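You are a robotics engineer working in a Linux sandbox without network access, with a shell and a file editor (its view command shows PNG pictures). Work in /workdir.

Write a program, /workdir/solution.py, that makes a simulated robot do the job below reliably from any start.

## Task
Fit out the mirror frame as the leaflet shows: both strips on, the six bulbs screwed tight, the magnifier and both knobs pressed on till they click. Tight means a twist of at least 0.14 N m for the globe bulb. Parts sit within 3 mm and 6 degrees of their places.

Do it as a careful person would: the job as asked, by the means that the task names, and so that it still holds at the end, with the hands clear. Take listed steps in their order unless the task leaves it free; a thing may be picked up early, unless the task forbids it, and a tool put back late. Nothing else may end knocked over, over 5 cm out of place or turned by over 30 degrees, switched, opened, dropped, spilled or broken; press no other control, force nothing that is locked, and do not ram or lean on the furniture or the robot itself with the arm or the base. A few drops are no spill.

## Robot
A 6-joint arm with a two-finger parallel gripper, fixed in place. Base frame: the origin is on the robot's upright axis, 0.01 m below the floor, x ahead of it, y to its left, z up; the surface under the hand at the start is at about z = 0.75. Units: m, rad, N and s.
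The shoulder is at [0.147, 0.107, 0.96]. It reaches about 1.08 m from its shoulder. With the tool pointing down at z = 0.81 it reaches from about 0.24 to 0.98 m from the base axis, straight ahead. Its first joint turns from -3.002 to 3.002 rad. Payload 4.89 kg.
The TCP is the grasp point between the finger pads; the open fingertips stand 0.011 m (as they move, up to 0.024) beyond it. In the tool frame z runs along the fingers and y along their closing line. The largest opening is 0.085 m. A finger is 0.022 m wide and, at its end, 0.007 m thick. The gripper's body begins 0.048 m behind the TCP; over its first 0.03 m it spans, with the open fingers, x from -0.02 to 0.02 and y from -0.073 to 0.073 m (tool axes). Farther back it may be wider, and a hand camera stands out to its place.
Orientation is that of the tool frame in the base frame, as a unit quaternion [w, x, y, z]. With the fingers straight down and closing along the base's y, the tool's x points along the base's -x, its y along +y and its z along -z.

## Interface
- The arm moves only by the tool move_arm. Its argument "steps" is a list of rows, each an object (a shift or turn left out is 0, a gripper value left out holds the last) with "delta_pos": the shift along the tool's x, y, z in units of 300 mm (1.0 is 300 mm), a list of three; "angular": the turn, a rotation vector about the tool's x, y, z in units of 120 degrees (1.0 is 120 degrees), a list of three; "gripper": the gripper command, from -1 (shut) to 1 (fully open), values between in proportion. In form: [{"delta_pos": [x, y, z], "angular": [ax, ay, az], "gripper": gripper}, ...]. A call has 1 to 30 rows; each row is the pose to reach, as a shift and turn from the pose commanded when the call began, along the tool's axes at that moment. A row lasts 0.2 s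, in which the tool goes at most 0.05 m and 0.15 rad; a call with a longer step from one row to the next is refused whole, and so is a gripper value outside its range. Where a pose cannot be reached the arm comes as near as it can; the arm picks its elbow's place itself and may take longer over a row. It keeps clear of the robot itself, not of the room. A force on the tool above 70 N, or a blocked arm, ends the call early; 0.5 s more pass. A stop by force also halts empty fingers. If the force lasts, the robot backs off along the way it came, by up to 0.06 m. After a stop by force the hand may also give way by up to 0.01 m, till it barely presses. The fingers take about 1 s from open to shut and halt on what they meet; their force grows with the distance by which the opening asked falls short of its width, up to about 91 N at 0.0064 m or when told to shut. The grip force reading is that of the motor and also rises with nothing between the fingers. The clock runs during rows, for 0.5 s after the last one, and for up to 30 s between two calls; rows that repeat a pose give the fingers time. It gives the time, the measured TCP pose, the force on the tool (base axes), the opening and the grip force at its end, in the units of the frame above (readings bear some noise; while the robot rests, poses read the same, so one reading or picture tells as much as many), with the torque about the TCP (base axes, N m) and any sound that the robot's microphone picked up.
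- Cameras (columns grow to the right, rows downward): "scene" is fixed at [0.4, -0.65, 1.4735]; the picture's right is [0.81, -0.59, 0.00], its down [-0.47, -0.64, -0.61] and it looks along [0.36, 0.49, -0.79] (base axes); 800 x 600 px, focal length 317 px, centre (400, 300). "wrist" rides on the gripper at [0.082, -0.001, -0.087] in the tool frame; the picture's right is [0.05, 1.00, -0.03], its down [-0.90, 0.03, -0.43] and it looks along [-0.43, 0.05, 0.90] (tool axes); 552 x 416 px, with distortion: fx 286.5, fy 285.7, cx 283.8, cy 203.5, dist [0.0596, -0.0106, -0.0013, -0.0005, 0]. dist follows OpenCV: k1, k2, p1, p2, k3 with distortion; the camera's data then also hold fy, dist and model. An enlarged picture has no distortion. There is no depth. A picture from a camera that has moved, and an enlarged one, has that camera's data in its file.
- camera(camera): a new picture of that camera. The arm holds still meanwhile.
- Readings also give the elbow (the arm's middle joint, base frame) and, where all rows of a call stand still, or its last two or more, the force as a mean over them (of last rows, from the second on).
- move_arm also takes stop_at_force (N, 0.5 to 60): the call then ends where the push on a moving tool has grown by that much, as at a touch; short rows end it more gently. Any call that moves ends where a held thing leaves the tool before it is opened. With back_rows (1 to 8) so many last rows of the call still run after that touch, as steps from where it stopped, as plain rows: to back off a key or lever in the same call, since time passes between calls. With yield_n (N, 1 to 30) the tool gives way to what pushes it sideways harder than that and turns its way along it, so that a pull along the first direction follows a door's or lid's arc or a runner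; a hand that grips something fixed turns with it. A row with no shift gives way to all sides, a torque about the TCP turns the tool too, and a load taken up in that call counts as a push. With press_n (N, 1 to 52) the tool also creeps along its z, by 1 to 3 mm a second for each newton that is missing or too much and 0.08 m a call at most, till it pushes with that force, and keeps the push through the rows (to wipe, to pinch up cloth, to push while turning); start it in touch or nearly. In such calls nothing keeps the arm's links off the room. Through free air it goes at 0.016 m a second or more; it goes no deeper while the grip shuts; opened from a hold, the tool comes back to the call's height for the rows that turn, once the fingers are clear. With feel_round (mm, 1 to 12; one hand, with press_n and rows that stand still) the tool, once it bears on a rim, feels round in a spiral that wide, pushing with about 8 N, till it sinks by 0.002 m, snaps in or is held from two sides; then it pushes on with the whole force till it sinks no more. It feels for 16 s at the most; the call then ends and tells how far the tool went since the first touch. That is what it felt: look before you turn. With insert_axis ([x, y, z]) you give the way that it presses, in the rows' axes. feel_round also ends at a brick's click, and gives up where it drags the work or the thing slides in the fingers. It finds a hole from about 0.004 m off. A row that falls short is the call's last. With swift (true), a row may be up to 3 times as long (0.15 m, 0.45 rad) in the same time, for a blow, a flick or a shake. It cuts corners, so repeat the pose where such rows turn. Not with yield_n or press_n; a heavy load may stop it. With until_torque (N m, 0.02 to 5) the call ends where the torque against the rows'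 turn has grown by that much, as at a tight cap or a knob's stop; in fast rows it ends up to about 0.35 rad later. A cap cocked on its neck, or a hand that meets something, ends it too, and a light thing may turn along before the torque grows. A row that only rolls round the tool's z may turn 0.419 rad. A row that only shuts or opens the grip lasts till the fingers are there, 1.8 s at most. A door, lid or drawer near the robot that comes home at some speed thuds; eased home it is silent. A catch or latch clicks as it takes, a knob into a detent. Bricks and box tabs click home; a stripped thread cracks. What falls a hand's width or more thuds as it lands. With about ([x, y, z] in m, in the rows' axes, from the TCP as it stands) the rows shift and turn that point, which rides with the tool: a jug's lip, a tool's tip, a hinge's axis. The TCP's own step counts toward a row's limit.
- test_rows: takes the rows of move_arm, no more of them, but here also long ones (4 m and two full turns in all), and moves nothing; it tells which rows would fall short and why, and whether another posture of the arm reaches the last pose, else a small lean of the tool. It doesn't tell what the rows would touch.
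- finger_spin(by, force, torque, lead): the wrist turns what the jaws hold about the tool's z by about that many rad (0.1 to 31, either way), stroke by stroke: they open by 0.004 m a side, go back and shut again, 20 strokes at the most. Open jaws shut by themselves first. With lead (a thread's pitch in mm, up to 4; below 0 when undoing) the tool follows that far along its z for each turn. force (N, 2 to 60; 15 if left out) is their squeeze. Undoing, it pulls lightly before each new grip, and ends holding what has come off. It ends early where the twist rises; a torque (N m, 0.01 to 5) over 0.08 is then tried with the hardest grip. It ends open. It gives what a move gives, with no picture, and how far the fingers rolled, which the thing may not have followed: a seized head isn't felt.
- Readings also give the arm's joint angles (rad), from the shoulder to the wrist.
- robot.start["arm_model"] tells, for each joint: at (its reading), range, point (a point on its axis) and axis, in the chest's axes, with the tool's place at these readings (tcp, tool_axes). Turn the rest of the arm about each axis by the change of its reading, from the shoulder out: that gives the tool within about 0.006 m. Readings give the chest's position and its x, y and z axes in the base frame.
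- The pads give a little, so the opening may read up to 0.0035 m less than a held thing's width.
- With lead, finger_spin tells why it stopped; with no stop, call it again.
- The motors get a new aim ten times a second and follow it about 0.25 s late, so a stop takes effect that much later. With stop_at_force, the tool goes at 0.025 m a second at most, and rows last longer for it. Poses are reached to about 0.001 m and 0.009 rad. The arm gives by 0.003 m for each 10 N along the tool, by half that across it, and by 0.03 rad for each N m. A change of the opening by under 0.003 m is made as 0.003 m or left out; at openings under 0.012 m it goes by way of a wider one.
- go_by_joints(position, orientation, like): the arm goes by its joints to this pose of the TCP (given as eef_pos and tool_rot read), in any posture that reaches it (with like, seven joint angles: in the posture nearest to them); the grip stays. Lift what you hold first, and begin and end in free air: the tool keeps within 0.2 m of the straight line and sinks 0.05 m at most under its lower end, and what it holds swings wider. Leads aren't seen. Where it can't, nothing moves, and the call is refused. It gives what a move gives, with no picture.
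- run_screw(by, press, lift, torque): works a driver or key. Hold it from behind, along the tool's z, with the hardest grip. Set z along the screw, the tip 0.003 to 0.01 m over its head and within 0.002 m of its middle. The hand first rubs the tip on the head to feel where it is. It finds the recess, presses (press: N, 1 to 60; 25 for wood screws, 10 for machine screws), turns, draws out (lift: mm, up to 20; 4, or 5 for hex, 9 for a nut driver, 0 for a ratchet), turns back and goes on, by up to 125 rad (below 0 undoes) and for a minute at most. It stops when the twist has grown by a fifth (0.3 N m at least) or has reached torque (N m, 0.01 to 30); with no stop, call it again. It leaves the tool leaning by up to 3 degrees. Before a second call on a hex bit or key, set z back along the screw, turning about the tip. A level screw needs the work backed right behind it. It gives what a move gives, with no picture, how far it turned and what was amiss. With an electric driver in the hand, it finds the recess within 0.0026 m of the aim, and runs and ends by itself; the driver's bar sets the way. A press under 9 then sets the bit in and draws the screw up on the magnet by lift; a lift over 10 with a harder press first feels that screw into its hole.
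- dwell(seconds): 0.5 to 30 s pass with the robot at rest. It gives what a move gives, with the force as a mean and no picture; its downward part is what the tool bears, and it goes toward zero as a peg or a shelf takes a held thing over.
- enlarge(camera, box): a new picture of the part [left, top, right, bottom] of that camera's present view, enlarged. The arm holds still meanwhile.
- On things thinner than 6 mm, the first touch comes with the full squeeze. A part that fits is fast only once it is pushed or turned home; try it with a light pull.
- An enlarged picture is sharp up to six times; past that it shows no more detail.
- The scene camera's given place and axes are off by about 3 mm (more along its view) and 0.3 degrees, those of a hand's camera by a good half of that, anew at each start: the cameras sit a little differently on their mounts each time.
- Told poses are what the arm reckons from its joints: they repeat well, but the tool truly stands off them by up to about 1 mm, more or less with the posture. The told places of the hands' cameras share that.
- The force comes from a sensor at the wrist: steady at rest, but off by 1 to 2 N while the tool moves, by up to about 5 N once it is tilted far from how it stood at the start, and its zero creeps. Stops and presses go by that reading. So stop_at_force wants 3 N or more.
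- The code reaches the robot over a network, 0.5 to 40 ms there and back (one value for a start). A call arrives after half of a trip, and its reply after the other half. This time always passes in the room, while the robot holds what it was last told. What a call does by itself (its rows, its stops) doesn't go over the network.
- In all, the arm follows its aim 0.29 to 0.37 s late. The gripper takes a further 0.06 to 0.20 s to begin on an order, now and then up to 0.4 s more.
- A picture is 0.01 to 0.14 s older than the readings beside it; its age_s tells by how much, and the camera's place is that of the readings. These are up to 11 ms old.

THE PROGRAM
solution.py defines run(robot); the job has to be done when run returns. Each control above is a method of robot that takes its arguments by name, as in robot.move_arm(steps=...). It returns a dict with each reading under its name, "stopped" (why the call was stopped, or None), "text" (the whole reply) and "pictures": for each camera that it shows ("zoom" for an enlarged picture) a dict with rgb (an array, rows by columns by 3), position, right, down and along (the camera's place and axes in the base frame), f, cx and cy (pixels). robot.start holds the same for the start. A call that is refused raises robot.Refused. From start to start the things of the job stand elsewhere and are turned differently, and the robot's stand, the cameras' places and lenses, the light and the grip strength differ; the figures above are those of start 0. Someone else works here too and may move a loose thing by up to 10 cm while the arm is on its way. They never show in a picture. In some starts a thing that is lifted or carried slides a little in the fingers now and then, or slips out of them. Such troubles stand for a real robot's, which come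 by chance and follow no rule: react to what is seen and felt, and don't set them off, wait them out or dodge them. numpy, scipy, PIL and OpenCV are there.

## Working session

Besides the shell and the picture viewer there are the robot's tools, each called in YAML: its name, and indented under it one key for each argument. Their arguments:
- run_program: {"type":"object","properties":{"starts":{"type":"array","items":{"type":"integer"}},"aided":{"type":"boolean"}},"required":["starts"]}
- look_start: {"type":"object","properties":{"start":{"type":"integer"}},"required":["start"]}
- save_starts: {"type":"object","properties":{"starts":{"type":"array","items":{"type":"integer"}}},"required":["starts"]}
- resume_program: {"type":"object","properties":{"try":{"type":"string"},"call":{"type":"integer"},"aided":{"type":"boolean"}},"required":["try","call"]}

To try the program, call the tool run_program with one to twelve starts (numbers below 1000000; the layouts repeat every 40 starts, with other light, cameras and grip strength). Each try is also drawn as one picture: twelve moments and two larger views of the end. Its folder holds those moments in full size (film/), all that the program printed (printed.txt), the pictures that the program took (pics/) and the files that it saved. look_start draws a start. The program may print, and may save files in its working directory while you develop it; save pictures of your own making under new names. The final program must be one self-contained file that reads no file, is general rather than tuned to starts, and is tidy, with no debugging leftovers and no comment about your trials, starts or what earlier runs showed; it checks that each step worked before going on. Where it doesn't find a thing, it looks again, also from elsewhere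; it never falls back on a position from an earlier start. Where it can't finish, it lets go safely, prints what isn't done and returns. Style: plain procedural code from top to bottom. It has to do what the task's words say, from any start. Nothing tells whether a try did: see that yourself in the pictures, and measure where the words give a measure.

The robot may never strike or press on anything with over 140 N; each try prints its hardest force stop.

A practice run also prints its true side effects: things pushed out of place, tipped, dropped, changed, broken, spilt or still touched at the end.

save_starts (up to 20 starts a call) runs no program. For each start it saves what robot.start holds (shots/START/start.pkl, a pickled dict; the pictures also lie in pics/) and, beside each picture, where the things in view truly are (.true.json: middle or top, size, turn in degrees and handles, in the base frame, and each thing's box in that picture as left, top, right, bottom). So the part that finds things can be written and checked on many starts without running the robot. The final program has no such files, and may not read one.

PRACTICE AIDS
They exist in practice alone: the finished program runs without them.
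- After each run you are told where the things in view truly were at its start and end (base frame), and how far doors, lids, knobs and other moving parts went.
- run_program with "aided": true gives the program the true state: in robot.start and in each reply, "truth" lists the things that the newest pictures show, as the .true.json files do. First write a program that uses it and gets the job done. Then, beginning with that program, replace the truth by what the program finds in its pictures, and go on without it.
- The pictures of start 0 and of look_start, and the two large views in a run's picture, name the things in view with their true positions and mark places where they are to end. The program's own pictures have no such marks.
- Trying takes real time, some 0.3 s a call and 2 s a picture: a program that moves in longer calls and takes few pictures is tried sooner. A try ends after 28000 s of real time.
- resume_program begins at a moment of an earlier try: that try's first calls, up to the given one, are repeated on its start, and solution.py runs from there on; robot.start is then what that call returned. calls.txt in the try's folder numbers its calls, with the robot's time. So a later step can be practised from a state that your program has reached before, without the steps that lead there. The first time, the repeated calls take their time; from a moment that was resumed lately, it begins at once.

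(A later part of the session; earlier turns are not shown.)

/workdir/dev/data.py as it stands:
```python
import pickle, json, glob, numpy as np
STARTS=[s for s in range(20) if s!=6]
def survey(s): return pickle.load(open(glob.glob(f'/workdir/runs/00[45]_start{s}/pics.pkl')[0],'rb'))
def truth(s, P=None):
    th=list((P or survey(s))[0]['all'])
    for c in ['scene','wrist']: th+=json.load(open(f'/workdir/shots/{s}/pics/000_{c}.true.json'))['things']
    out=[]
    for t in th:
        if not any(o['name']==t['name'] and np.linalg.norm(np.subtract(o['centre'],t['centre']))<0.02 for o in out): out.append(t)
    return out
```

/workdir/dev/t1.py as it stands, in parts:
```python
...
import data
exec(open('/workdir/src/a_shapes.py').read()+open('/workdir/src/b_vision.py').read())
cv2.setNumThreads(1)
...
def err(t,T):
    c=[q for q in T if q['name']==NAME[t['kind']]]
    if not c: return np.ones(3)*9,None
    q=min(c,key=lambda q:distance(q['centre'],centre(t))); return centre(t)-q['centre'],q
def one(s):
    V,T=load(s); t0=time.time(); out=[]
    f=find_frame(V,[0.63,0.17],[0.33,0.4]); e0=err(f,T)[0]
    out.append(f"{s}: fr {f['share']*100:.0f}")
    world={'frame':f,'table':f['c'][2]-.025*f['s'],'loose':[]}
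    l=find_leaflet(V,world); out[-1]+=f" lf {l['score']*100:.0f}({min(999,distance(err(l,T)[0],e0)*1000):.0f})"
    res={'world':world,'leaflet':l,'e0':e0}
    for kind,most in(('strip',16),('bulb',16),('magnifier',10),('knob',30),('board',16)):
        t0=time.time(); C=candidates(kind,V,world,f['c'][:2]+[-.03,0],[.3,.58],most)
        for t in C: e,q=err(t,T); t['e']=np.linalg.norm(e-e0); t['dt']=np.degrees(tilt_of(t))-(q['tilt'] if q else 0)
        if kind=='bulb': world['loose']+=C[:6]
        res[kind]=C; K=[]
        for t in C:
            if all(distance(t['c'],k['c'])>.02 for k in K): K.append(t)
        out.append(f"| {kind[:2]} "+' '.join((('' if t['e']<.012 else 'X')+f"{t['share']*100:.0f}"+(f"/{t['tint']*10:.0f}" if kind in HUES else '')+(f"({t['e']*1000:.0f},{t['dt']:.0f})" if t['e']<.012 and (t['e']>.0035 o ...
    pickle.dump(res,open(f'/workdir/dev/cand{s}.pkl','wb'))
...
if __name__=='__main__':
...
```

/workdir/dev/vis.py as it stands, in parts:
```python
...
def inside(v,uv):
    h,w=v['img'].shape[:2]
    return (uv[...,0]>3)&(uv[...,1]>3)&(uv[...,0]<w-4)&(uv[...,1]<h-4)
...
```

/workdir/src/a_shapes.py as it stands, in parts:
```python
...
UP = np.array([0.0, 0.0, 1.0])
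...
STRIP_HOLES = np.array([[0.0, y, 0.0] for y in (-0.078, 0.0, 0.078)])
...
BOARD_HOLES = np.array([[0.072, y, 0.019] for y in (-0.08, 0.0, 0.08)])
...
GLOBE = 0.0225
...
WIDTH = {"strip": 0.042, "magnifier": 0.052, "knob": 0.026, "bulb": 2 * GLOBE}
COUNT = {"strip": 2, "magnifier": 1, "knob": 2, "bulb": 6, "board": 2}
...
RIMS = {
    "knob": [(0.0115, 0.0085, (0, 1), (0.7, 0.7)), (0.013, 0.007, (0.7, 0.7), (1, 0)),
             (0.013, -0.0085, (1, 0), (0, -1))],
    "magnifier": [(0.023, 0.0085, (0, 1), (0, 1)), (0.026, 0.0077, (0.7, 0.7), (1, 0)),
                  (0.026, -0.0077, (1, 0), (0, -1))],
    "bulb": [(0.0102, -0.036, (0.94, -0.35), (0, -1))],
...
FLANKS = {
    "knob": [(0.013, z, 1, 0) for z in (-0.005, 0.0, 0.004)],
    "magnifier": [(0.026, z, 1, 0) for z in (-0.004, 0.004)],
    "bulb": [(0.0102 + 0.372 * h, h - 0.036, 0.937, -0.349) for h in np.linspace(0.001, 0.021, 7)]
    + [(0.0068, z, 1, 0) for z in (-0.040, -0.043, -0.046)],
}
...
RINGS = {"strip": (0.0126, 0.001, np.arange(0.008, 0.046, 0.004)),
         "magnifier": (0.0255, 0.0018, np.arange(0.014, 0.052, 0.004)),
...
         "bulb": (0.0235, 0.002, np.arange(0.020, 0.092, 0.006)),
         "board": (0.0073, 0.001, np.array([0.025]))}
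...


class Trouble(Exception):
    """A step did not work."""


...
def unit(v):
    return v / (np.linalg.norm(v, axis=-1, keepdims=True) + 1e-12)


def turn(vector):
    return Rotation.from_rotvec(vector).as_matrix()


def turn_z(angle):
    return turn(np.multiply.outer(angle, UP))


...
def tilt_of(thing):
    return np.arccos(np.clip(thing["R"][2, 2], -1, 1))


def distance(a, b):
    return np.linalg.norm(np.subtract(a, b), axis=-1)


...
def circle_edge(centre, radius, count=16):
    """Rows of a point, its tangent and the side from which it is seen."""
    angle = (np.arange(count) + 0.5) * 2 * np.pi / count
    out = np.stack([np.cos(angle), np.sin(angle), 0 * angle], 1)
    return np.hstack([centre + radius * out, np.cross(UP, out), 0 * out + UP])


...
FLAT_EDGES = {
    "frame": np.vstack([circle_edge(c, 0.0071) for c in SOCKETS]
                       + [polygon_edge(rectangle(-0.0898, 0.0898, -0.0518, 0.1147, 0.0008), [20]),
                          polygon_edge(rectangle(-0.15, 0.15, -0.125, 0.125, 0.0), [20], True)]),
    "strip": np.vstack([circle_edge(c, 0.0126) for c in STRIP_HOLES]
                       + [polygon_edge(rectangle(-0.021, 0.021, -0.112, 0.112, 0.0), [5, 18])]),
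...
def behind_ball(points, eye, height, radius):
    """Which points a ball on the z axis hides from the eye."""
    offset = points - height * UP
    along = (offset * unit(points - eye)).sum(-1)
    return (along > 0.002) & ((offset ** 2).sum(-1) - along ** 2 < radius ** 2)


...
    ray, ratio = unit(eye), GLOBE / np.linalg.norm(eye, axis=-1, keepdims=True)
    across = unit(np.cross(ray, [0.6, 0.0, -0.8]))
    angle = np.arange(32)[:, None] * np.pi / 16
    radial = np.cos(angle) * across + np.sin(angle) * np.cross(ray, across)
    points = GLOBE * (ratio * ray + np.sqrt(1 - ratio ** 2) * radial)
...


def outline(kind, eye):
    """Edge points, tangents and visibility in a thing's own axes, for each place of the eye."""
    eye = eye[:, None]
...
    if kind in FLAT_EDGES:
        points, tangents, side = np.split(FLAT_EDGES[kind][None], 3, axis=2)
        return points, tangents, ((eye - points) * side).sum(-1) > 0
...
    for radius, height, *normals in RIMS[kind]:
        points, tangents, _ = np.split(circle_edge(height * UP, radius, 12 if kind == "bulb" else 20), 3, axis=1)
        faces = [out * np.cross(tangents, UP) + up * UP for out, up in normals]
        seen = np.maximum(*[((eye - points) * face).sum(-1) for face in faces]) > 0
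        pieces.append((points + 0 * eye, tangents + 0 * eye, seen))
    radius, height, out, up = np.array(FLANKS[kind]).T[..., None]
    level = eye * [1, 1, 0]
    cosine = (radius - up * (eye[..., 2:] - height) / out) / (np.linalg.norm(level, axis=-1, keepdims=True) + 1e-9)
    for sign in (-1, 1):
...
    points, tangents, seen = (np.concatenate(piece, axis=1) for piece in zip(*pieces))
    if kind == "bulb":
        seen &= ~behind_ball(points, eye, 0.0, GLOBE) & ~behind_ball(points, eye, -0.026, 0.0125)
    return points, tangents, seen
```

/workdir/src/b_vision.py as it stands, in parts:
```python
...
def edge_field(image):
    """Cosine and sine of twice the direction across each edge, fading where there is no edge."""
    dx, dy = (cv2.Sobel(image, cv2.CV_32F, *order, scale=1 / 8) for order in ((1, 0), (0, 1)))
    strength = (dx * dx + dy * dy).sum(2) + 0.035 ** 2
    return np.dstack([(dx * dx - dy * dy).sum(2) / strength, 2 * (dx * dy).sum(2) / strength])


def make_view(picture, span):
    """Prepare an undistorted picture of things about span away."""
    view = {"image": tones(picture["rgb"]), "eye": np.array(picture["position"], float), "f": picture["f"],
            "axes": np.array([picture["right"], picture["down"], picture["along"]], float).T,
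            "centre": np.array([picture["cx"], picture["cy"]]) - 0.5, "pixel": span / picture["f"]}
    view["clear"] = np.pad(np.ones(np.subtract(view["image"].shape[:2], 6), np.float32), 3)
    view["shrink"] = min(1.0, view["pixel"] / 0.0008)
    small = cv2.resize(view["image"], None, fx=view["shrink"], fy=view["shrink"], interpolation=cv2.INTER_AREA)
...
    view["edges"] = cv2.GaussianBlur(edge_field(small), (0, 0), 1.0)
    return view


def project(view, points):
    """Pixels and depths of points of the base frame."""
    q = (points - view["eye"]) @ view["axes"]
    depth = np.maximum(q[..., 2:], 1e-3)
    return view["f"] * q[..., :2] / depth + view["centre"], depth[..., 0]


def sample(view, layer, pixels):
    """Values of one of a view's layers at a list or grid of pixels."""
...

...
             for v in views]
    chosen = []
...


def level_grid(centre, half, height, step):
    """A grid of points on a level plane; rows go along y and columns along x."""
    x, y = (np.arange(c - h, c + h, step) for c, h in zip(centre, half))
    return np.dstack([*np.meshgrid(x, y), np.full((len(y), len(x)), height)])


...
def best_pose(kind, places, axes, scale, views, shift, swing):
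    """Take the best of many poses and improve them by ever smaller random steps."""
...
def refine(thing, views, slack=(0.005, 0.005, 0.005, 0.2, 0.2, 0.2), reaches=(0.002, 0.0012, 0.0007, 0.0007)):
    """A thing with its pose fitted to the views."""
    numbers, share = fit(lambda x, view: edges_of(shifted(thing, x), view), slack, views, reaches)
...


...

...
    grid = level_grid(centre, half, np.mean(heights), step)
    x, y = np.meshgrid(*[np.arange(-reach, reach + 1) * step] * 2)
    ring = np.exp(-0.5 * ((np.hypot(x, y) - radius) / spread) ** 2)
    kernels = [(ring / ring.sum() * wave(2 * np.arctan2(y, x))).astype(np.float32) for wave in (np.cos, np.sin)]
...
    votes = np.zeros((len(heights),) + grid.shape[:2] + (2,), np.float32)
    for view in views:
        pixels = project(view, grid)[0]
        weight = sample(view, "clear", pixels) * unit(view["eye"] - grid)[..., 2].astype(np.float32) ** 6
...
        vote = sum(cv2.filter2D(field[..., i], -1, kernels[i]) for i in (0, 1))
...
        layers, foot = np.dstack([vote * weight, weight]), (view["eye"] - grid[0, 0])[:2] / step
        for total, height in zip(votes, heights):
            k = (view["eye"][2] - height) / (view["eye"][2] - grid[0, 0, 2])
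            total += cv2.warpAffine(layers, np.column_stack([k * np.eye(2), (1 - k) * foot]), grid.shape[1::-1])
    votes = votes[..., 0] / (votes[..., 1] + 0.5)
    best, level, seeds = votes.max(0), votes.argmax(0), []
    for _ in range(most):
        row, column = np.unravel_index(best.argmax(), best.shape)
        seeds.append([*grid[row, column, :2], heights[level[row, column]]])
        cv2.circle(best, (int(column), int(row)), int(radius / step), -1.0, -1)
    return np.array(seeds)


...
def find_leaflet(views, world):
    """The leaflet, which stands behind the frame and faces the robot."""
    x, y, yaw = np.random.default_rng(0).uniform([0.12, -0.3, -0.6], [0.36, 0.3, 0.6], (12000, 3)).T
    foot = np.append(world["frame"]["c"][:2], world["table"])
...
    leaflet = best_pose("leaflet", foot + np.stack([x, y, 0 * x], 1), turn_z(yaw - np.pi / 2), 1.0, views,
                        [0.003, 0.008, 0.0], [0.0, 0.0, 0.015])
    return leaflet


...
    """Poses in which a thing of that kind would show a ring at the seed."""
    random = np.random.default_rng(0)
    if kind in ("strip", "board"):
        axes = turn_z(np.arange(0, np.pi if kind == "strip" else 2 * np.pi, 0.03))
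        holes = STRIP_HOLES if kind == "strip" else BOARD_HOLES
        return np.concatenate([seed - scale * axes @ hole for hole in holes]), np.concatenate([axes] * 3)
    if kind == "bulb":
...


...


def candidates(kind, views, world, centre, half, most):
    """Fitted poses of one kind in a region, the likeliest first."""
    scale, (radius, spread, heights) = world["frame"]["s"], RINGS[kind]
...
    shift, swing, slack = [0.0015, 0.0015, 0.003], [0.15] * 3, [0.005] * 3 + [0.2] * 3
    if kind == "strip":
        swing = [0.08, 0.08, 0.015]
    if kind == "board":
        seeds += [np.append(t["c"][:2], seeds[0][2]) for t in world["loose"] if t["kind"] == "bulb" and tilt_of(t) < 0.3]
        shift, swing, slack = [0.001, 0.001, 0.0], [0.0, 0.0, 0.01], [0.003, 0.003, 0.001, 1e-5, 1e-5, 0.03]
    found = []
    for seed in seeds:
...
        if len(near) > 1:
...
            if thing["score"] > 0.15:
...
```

View /workdir/view/m.png

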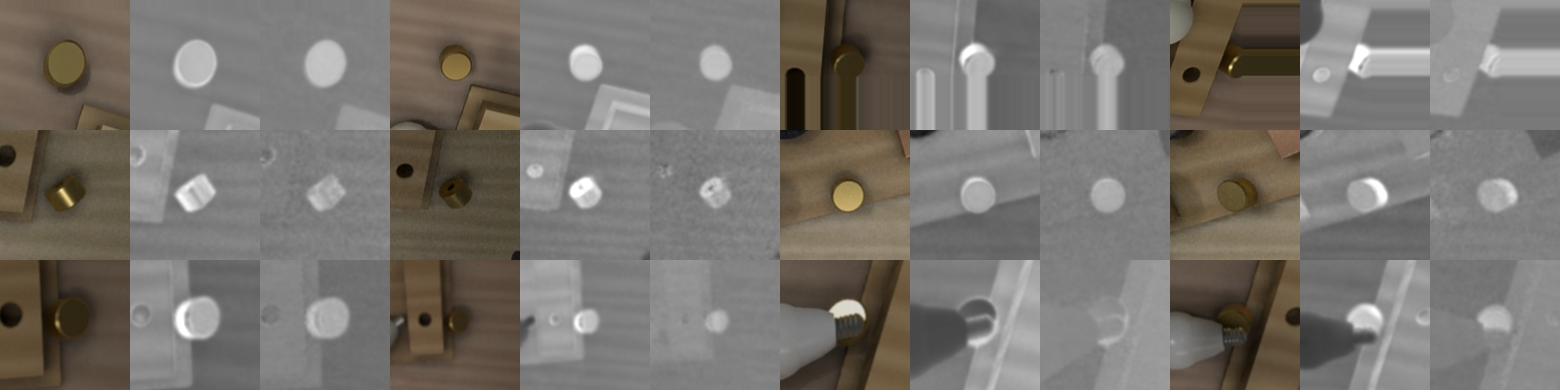

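```bash
cd /workdir && python3 - <<'EOF'
import re
p='src/b_vision.py'; s=open(p).read()
a=s.index('def views_of('); b=s.index('def level_grid(')
s=s[:a]+'''def views_of(views, point, radius=0.03, most=6):
    """The views that show the surroundings of a point best, one for each place of the camera."""
    around = point + radius * np.array([[0, 0, 0], [1, 0, 0], [-1, 0, 0], [0, 1, 0], [0, -1, 0]])
    worth = [sample(v, "clear", project(v, around)[0]).mean() ** 3 * v["f"] / distance(v["eye"], point) ** 3
             for v in views]
    chosen = []
    for i in np.argsort(worth)[::-1]:
        if worth[i] > 0.05 * max(worth) and all(distance(views[i]["eye"], v["eye"]) > 0.01 for v in chosen):
            chosen.append(views[i])
    return chosen[:most]


'''+s[b:]
s=s.replace('''def ring_seeds(views, centre, half, heights, radius, spread, most):
    """Points at which several views agree on a ring of about that radius."""
    step, reach = 0.00125, int((radius + 2 * spread) / 0.00125) + 1''','''def ring_seeds(views, centre, half, heights, radius, spread, most, hue=(0, 0, 0)):
    """Points at which several views agree on a ring of about that radius, with more of a hue inside."""
    step, reach = 0.00125, int((radius + 3 * spread) / 0.00125) + 1''')
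s=s.replace('''    votes = np.zeros((len(heights),)''','''    inside = np.hypot(x, y) < radius
    disc = (inside / inside.sum() - ~inside / (~inside).sum()).astype(np.float32)
    votes = np.zeros((len(heights),)''')
s=s.replace('''        field = edge_field(sample(view, "small", pixels))
        vote = sum(cv2.filter2D(field[..., i], -1, kernels[i]) for i in (0, 1))
''','''        from_above = sample(view, "small", pixels)
        field = edge_field(from_above)
        vote = sum(cv2.filter2D(field[..., i], -1, kernels[i]) for i in (0, 1))
        vote += 0.5 * np.tanh(3 * cv2.filter2D(from_above @ np.float32(hue), -1, disc))
''')
s=s.replace('views = views_of(views, foot + [0.24, 0.0, 0.05], 10)','views = views_of(views, foot + [0.26, 0.0, 0.05], 0.12)')
a=s.index('def first_poses(')
s=s[:a]+'''def first_poses(kind, seed, scale, views):
    """Poses in which a thing of that kind would show a ring at the seed."""
    random = np.random.default_rng(0)
    if kind in ("strip", "board"):
        axes = turn_z(np.arange(0, np.pi if kind == "strip" else 2 * np.pi, 0.03))
        holes = STRIP_HOLES if kind == "strip" else BOARD_HOLES
        return np.concatenate([seed - scale * axes @ hole for hole in holes]), np.concatenate([axes] * 3)
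    if kind == "bulb":
        places = seed + random.normal(size=(600, 3)) * [0.003, 0.003, 0.008]
        globe = best_pose("globe", places, turn_z(np.zeros(600)), scale, views, [0.001, 0.001, 0.002], 0.0)
        tilts, headings = np.meshgrid([0, 0.2, 0.95, 1.1, 1.24, 1.38, 1.52, 1.66, 1.8, 1.95], np.arange(60) * np.pi / 30)
        return np.tile(globe["c"], (600, 1)), turn_z(headings.ravel()) @ turn(np.outer(tilts, [1, 0, 0]))
    tilts = random.choice([0, 0.2, 0.4, 1.57, 1.57] if kind == "knob" else [0, 0, 0.2, 0.2, 0.45, 0.7], 900)
    axes = turn_z(random.uniform(0, 2 * np.pi, 900)) @ turn(np.outer(tilts, [1, 0, 0]))
    return seed - 0.003 * UP + random.normal(size=(900, 3)) * [0.0015, 0.0015, 0.004], axes


def tint_of(thing, views):
    """How much more of its kind's hue a thing has than the views have on the whole."""
    inner = thing["c"] + 0.28 * WIDTH[thing["kind"]] * circle_edge(0, 1.0, 12)[:, :3]
    tints = [np.median(sample(v, "small", project(v, inner)[0]), axis=0) - v["usual"] for v in views]
    return np.percentile(np.dot(tints, HUES[thing["kind"]]), 60)


def candidates(kind, views, world, centre, half, most):
    """Fitted poses of one kind in a region, the likeliest first."""
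    scale, (radius, spread, heights) = world["frame"]["s"], RINGS[kind]
    seeds = list(ring_seeds(views, centre, half, world["table"] + scale * heights, scale * radius, spread, most,
                            HUES.get(kind, (0, 0, 0))))
    shift, swing, slack = [0.0015, 0.0015, 0.003], [0.15] * 3, [0.005] * 3 + [0.2] * 3
    if kind == "strip":
        swing = [0.08, 0.08, 0.015]
    if kind == "board":
        seeds += [np.append(t["c"][:2], seeds[0][2]) for t in world["loose"] if t["kind"] == "bulb" and tilt_of(t) < 0.3]
        shift, swing, slack = [0.001, 0.001, 0.0], [0.0, 0.0, 0.01], [0.003, 0.003, 0.001, 1e-5, 1e-5, 0.03]
    found = []
    for seed in seeds:
        near = views_of(views, seed, 0.08 if kind in FLAT_EDGES else 0.03)
        if len(near) > 1:
            thing = best_pose(kind, *first_poses(kind, seed, scale, near), scale, near, shift, swing)
            if thing["score"] > 0.15:
                thing = refine(thing, near, slack)
                found.append(dict(thing, tint=tint_of(thing, near) if kind in HUES else 0.0))
    return sorted(found, key=lambda thing: -thing["share"] - 0.4 * min(thing["tint"], 0.8))


'''
open(p,'w').write(s)
p='src/a_shapes.py'; s=open(p).read()
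s=s.replace('''

class Trouble''','''# The ring by which each kind is first noticed: its radius, its blur, and its heights over the table.
RINGS = {"strip": (0.0126, 0.001, np.arange(0.008, 0.046, 0.004)),
         "magnifier": (0.0255, 0.0018, np.arange(0.014, 0.052, 0.004)),
         "knob": (0.0128, 0.0018, np.arange(0.010, 0.052, 0.004)),
         "bulb": (0.0235, 0.002, np.arange(0.020, 0.092, 0.006)),
         "board": (0.0073, 0.001, np.array([0.025]))}
# Pale and yellow, as weights of a picture's brightness, warmth and redness.
HUES = {"bulb": (0.0, -1.0, 0.0), "magnifier": (0.0, -1.0, 0.0), "knob": (0.0, 1.0, -1.5)}


class Trouble''')
a=s.index('def outline(')
s=s[:a]+'''def globe_outline(eye):
    ray, ratio = unit(eye), GLOBE / np.linalg.norm(eye, axis=-1, keepdims=True)
    across = unit(np.cross(ray, [0.6, 0.0, -0.8]))
    angle = np.arange(32)[:, None] * np.pi / 16
    radial = np.cos(angle) * across + np.sin(angle) * np.cross(ray, across)
    points = GLOBE * (ratio * ray + np.sqrt(1 - ratio ** 2) * radial)
    return points, np.cross(ray, radial), points[..., 2] > -0.011


def outline(kind, eye):
    """Edge points, tangents and visibility in a thing's own axes, for each place of the eye."""
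    eye = eye[:, None]
    if kind == "globe":
        return globe_outline(eye)
    if kind in FLAT_EDGES:
        points, tangents, side = np.split(FLAT_EDGES[kind][None], 3, axis=2)
        return points, tangents, ((eye - points) * side).sum(-1) > 0
    pieces = [globe_outline(eye)] if kind == "bulb" else []
    for radius, height, *normals in RIMS[kind]:
        points, tangents, _ = np.split(circle_edge(height * UP, radius, 12 if kind == "bulb" else 20), 3, axis=1)
        faces = [out * np.cross(tangents, UP) + up * UP for out, up in normals]
        seen = np.maximum(*[((eye - points) * face).sum(-1) for face in faces]) > 0
        pieces.append((points + 0 * eye, tangents + 0 * eye, seen))
    radius, height, out, up = np.array(FLANKS[kind]).T[..., None]
    level = eye * [1, 1, 0]
    cosine = (radius - up * (eye[..., 2:] - height) / out) / (np.linalg.norm(level, axis=-1, keepdims=True) + 1e-9)
    for sign in (-1, 1):
        radial = unit(cosine * level + sign * np.sqrt(np.maximum(1 - cosine ** 2, 0)) * np.cross(UP, level))
        pieces.append((radius * radial + height * UP, out * UP - up * radial, (abs(cosine) < 0.8)[..., 0]))
    points, tangents, seen = (np.concatenate(piece, axis=1) for piece in zip(*pieces))
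    if kind == "bulb":
        seen &= ~behind_ball(points, eye, 0.0, GLOBE) & ~behind_ball(points, eye, -0.026, 0.0125)
    return points, tangents, seen


'''
open(p,'w').write(s)
p='src/b_vision.py'; s=open(p).read()
s=s.replace('''    view["small"] = small
''','''    view["small"], view["usual"] = small, np.median(small[::4, ::4], axis=(0, 1))
''')
open(p,'w').write(s)
p='dev/t1.py'; s=open(p).read()
s=s.replace('''f"{t['share']:.2f}({t['e']*1000:.0f},{t['dt']:.0f})" if t['e']<.012 else f"X{t['share']:.2f}")''','''('' if t['e']<.012 else 'X')+f"{t['share']*100:.0f}"+(f"/{t['tint']*10:.0f}" if kind in HUES else '')+(f"({t['e']*1000:.0f},{t['dt']:.0f})" if t['e']<.012 and (t['e']>.0035 or abs(t['dt'])>6) else ''))''')
s=s.replace('''out.append(f"  {kind[:5]} {time.time()-t0:.0f}s "''','''out.append(f"| {kind[:2]} "''').replace("K[:COUNT[kind]+2]","K[:COUNT[kind]+1]").replace("return '\\n'.join(out)","return ' '.join(out)")
s=s.replace('''f"== {s} frame {f['share']:.2f} {e0*1000} s {f['s']:.3f}/{err(f,T)[1]['size'][0]/.3:.3f} {time.time()-t0:.0f}s"''','''f"{s}: fr {f['share']*100:.0f}"''').replace('''f" leaflet {l['score']:.2f} {(err(l,T)[0]-e0)*1000}"''','''f" lf {l['score']*100:.0f}({min(999,distance(err(l,T)[0],e0)*1000):.0f})"''')
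open(p,'w').write(s)
EOF
export OMP_NUM_THREADS=1 OPENBLAS_NUM_THREADS=1; time python3 dev/t1.py
```

```text
0: fr 88 lf 48(999) | st 89 89 X42 | bu 78/4 82/3 76/4 77/4 X60/4 X55/2 X45/4 | ma 70/2 X46/4 | kn 76/6 60/7(2,19) X30/21 | bo 62 59 X40
1: fr 78 lf 53(3) | st 82 81 X39 | bu 74/6 73/7 75/6 71/6 74/5 68/3 X53/4 | ma 64/4 X44/6 | kn 74/3 56/3(1,7) X48/-1 | bo 54 52 X37
2: fr 83 lf 45(3) | st 87 85 X43 | bu 82/5 79/6 80/5 79/5 X70/4 75/3 X47/4 | ma 52/5 X40/4 | kn 72/8 67/8 X60/1 | bo 57 56 X37
3: fr 89 lf 37(3) | st 92 90 X42 | bu 83/6 82/6 86/5 85/5 80/6 78/5 X50/5 | ma 63/5 X43/6 | kn 75/6 73/6 X61/1 | bo 60 60 X34
4: fr 94 lf 63(2) | st 90 87 X42 | bu 87/6(2,6) 86/5 84/5 82/5 81/5 84/4 X56/5 | ma 75/5 X52/3 | kn 78/6 77/6 X47/12 | bo 63 59 X39
5: fr 83 lf 33(90) | st 90 86 X37 | bu 77/7 78/6 74/7(12,43) 75/6 79/5 73/6 X45/3 | ma 63/3 X36/6 | kn 67/4 58/5 X51/0 | bo 50 48 X35
7: fr 73 lf 62(2) | st 82 74 X32 | bu 67/5 64/5 66/4 57/5 X55/5 X45/4 X33/5 | ma 53/4 X41/5 | kn 58/6 50/7 X52/1 | bo 48 47 X35
8: fr 90 lf 35(160) | st 90 89 X39 | bu 84/5 81/5 83/4 X78/5 80/4 69/5(6,12) X42/5 | ma 58/4 X44/5 | kn 76/4 73/3 X60/-1 | bo 59 54 X48
9: fr 89 lf 47(4) | st 90 89 X45 | bu 88/6 86/7 83/6(3,11) 81/6 83/5 80/5 X54/6 | ma 60/5 X44/6 | kn 75/5 74/5 X50/27 | bo 55 45 X42
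10: fr 87 lf 46(1) | st 89 88 X32 | bu 80/7 77/7 75/7 80/6 73/7 81/3 X48/9 | ma 65/5 X32/9 | kn 73/3 69/3 X42/15 | bo 54 49 X33
11: fr 87 lf 53(18) | st 88 83 X47 | bu 74/5 77/4 75/4(6,24) 73/4 X61/5 X48/8 X36/7 | ma 65/5 X40/7 | kn 76/6 71/6 X45/17 | bo 55 52 X40
12: fr 83 lf 44(999) | st 85 85 X41 | bu 79/4 75/5 76/4 75/3(3,-6) 68/5 X67/3 X42/5 | ma 59/3 X41/5 | kn 71/5 68/5 X60/-0 | bo 61 58 X41
13: fr 92 lf 67(2) | st 90 89 X39 | bu 83/5 86/5 81/5 80/5 80/5 72/6(2,10) X52/3 | ma 62/4 X47/4 | kn 75/5 72/4 X68/2 | bo 59 55 X40
14: fr 82 lf 45(13) | st 85 85 X39 | bu 80/4 78/4(12,43) 81/2 70/4 71/4 73/3 X50/4 | ma 55/3 X45/4 | kn 69/4 63/4 X57/-1 | bo 55 48 X31
15: fr 87 lf 34(999) | st 81 75 X33 | bu 77/5 76/5 77/3 72/4 68/5 X66/5 X41/6 | ma 55/4 X47/5 | kn 71/5 69/4 X43/17 | bo 51 47 X46
16: fr 84 lf 50(2) | st 89 85 X36 | bu 81/7 81/7 79/7(7,27) 78/7 74/7 72/6 X42/5 | ma 57/5 X37/7 | kn 69/6 68/6 X44/11 | bo 53 49 X37
17: fr 92 lf 61(1) | st 90 86 X43 | bu 83/5 82/4 82/4 76/5 X46/4 X48/4 X43/5 | ma 60/4 X51/4 | kn 77/5 75/5 X61/0 | bo 64 49 X39
18: fr 89 lf 39(999) | st 90 88 X44 | bu 78/5 81/4 77/5 78/4 77/3(6,23) 65/4(6,-25) X47/4 | ma 56/3 X50/3 | kn 73/6 72/6 X61/1 | bo 64 62 X41
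19: fr 87 lf 34(999) | st 91 89 X40 | bu 84/5 79/6 80/5 81/5(5,22) 80/5 72/5(3,13) X57/4 | ma 71/4 X44/5 | kn 74/5 73/5 X46/16 | bo 59 55 X38
real	5m12.165s
user	9m48.503s
sys	0m4.775s
```

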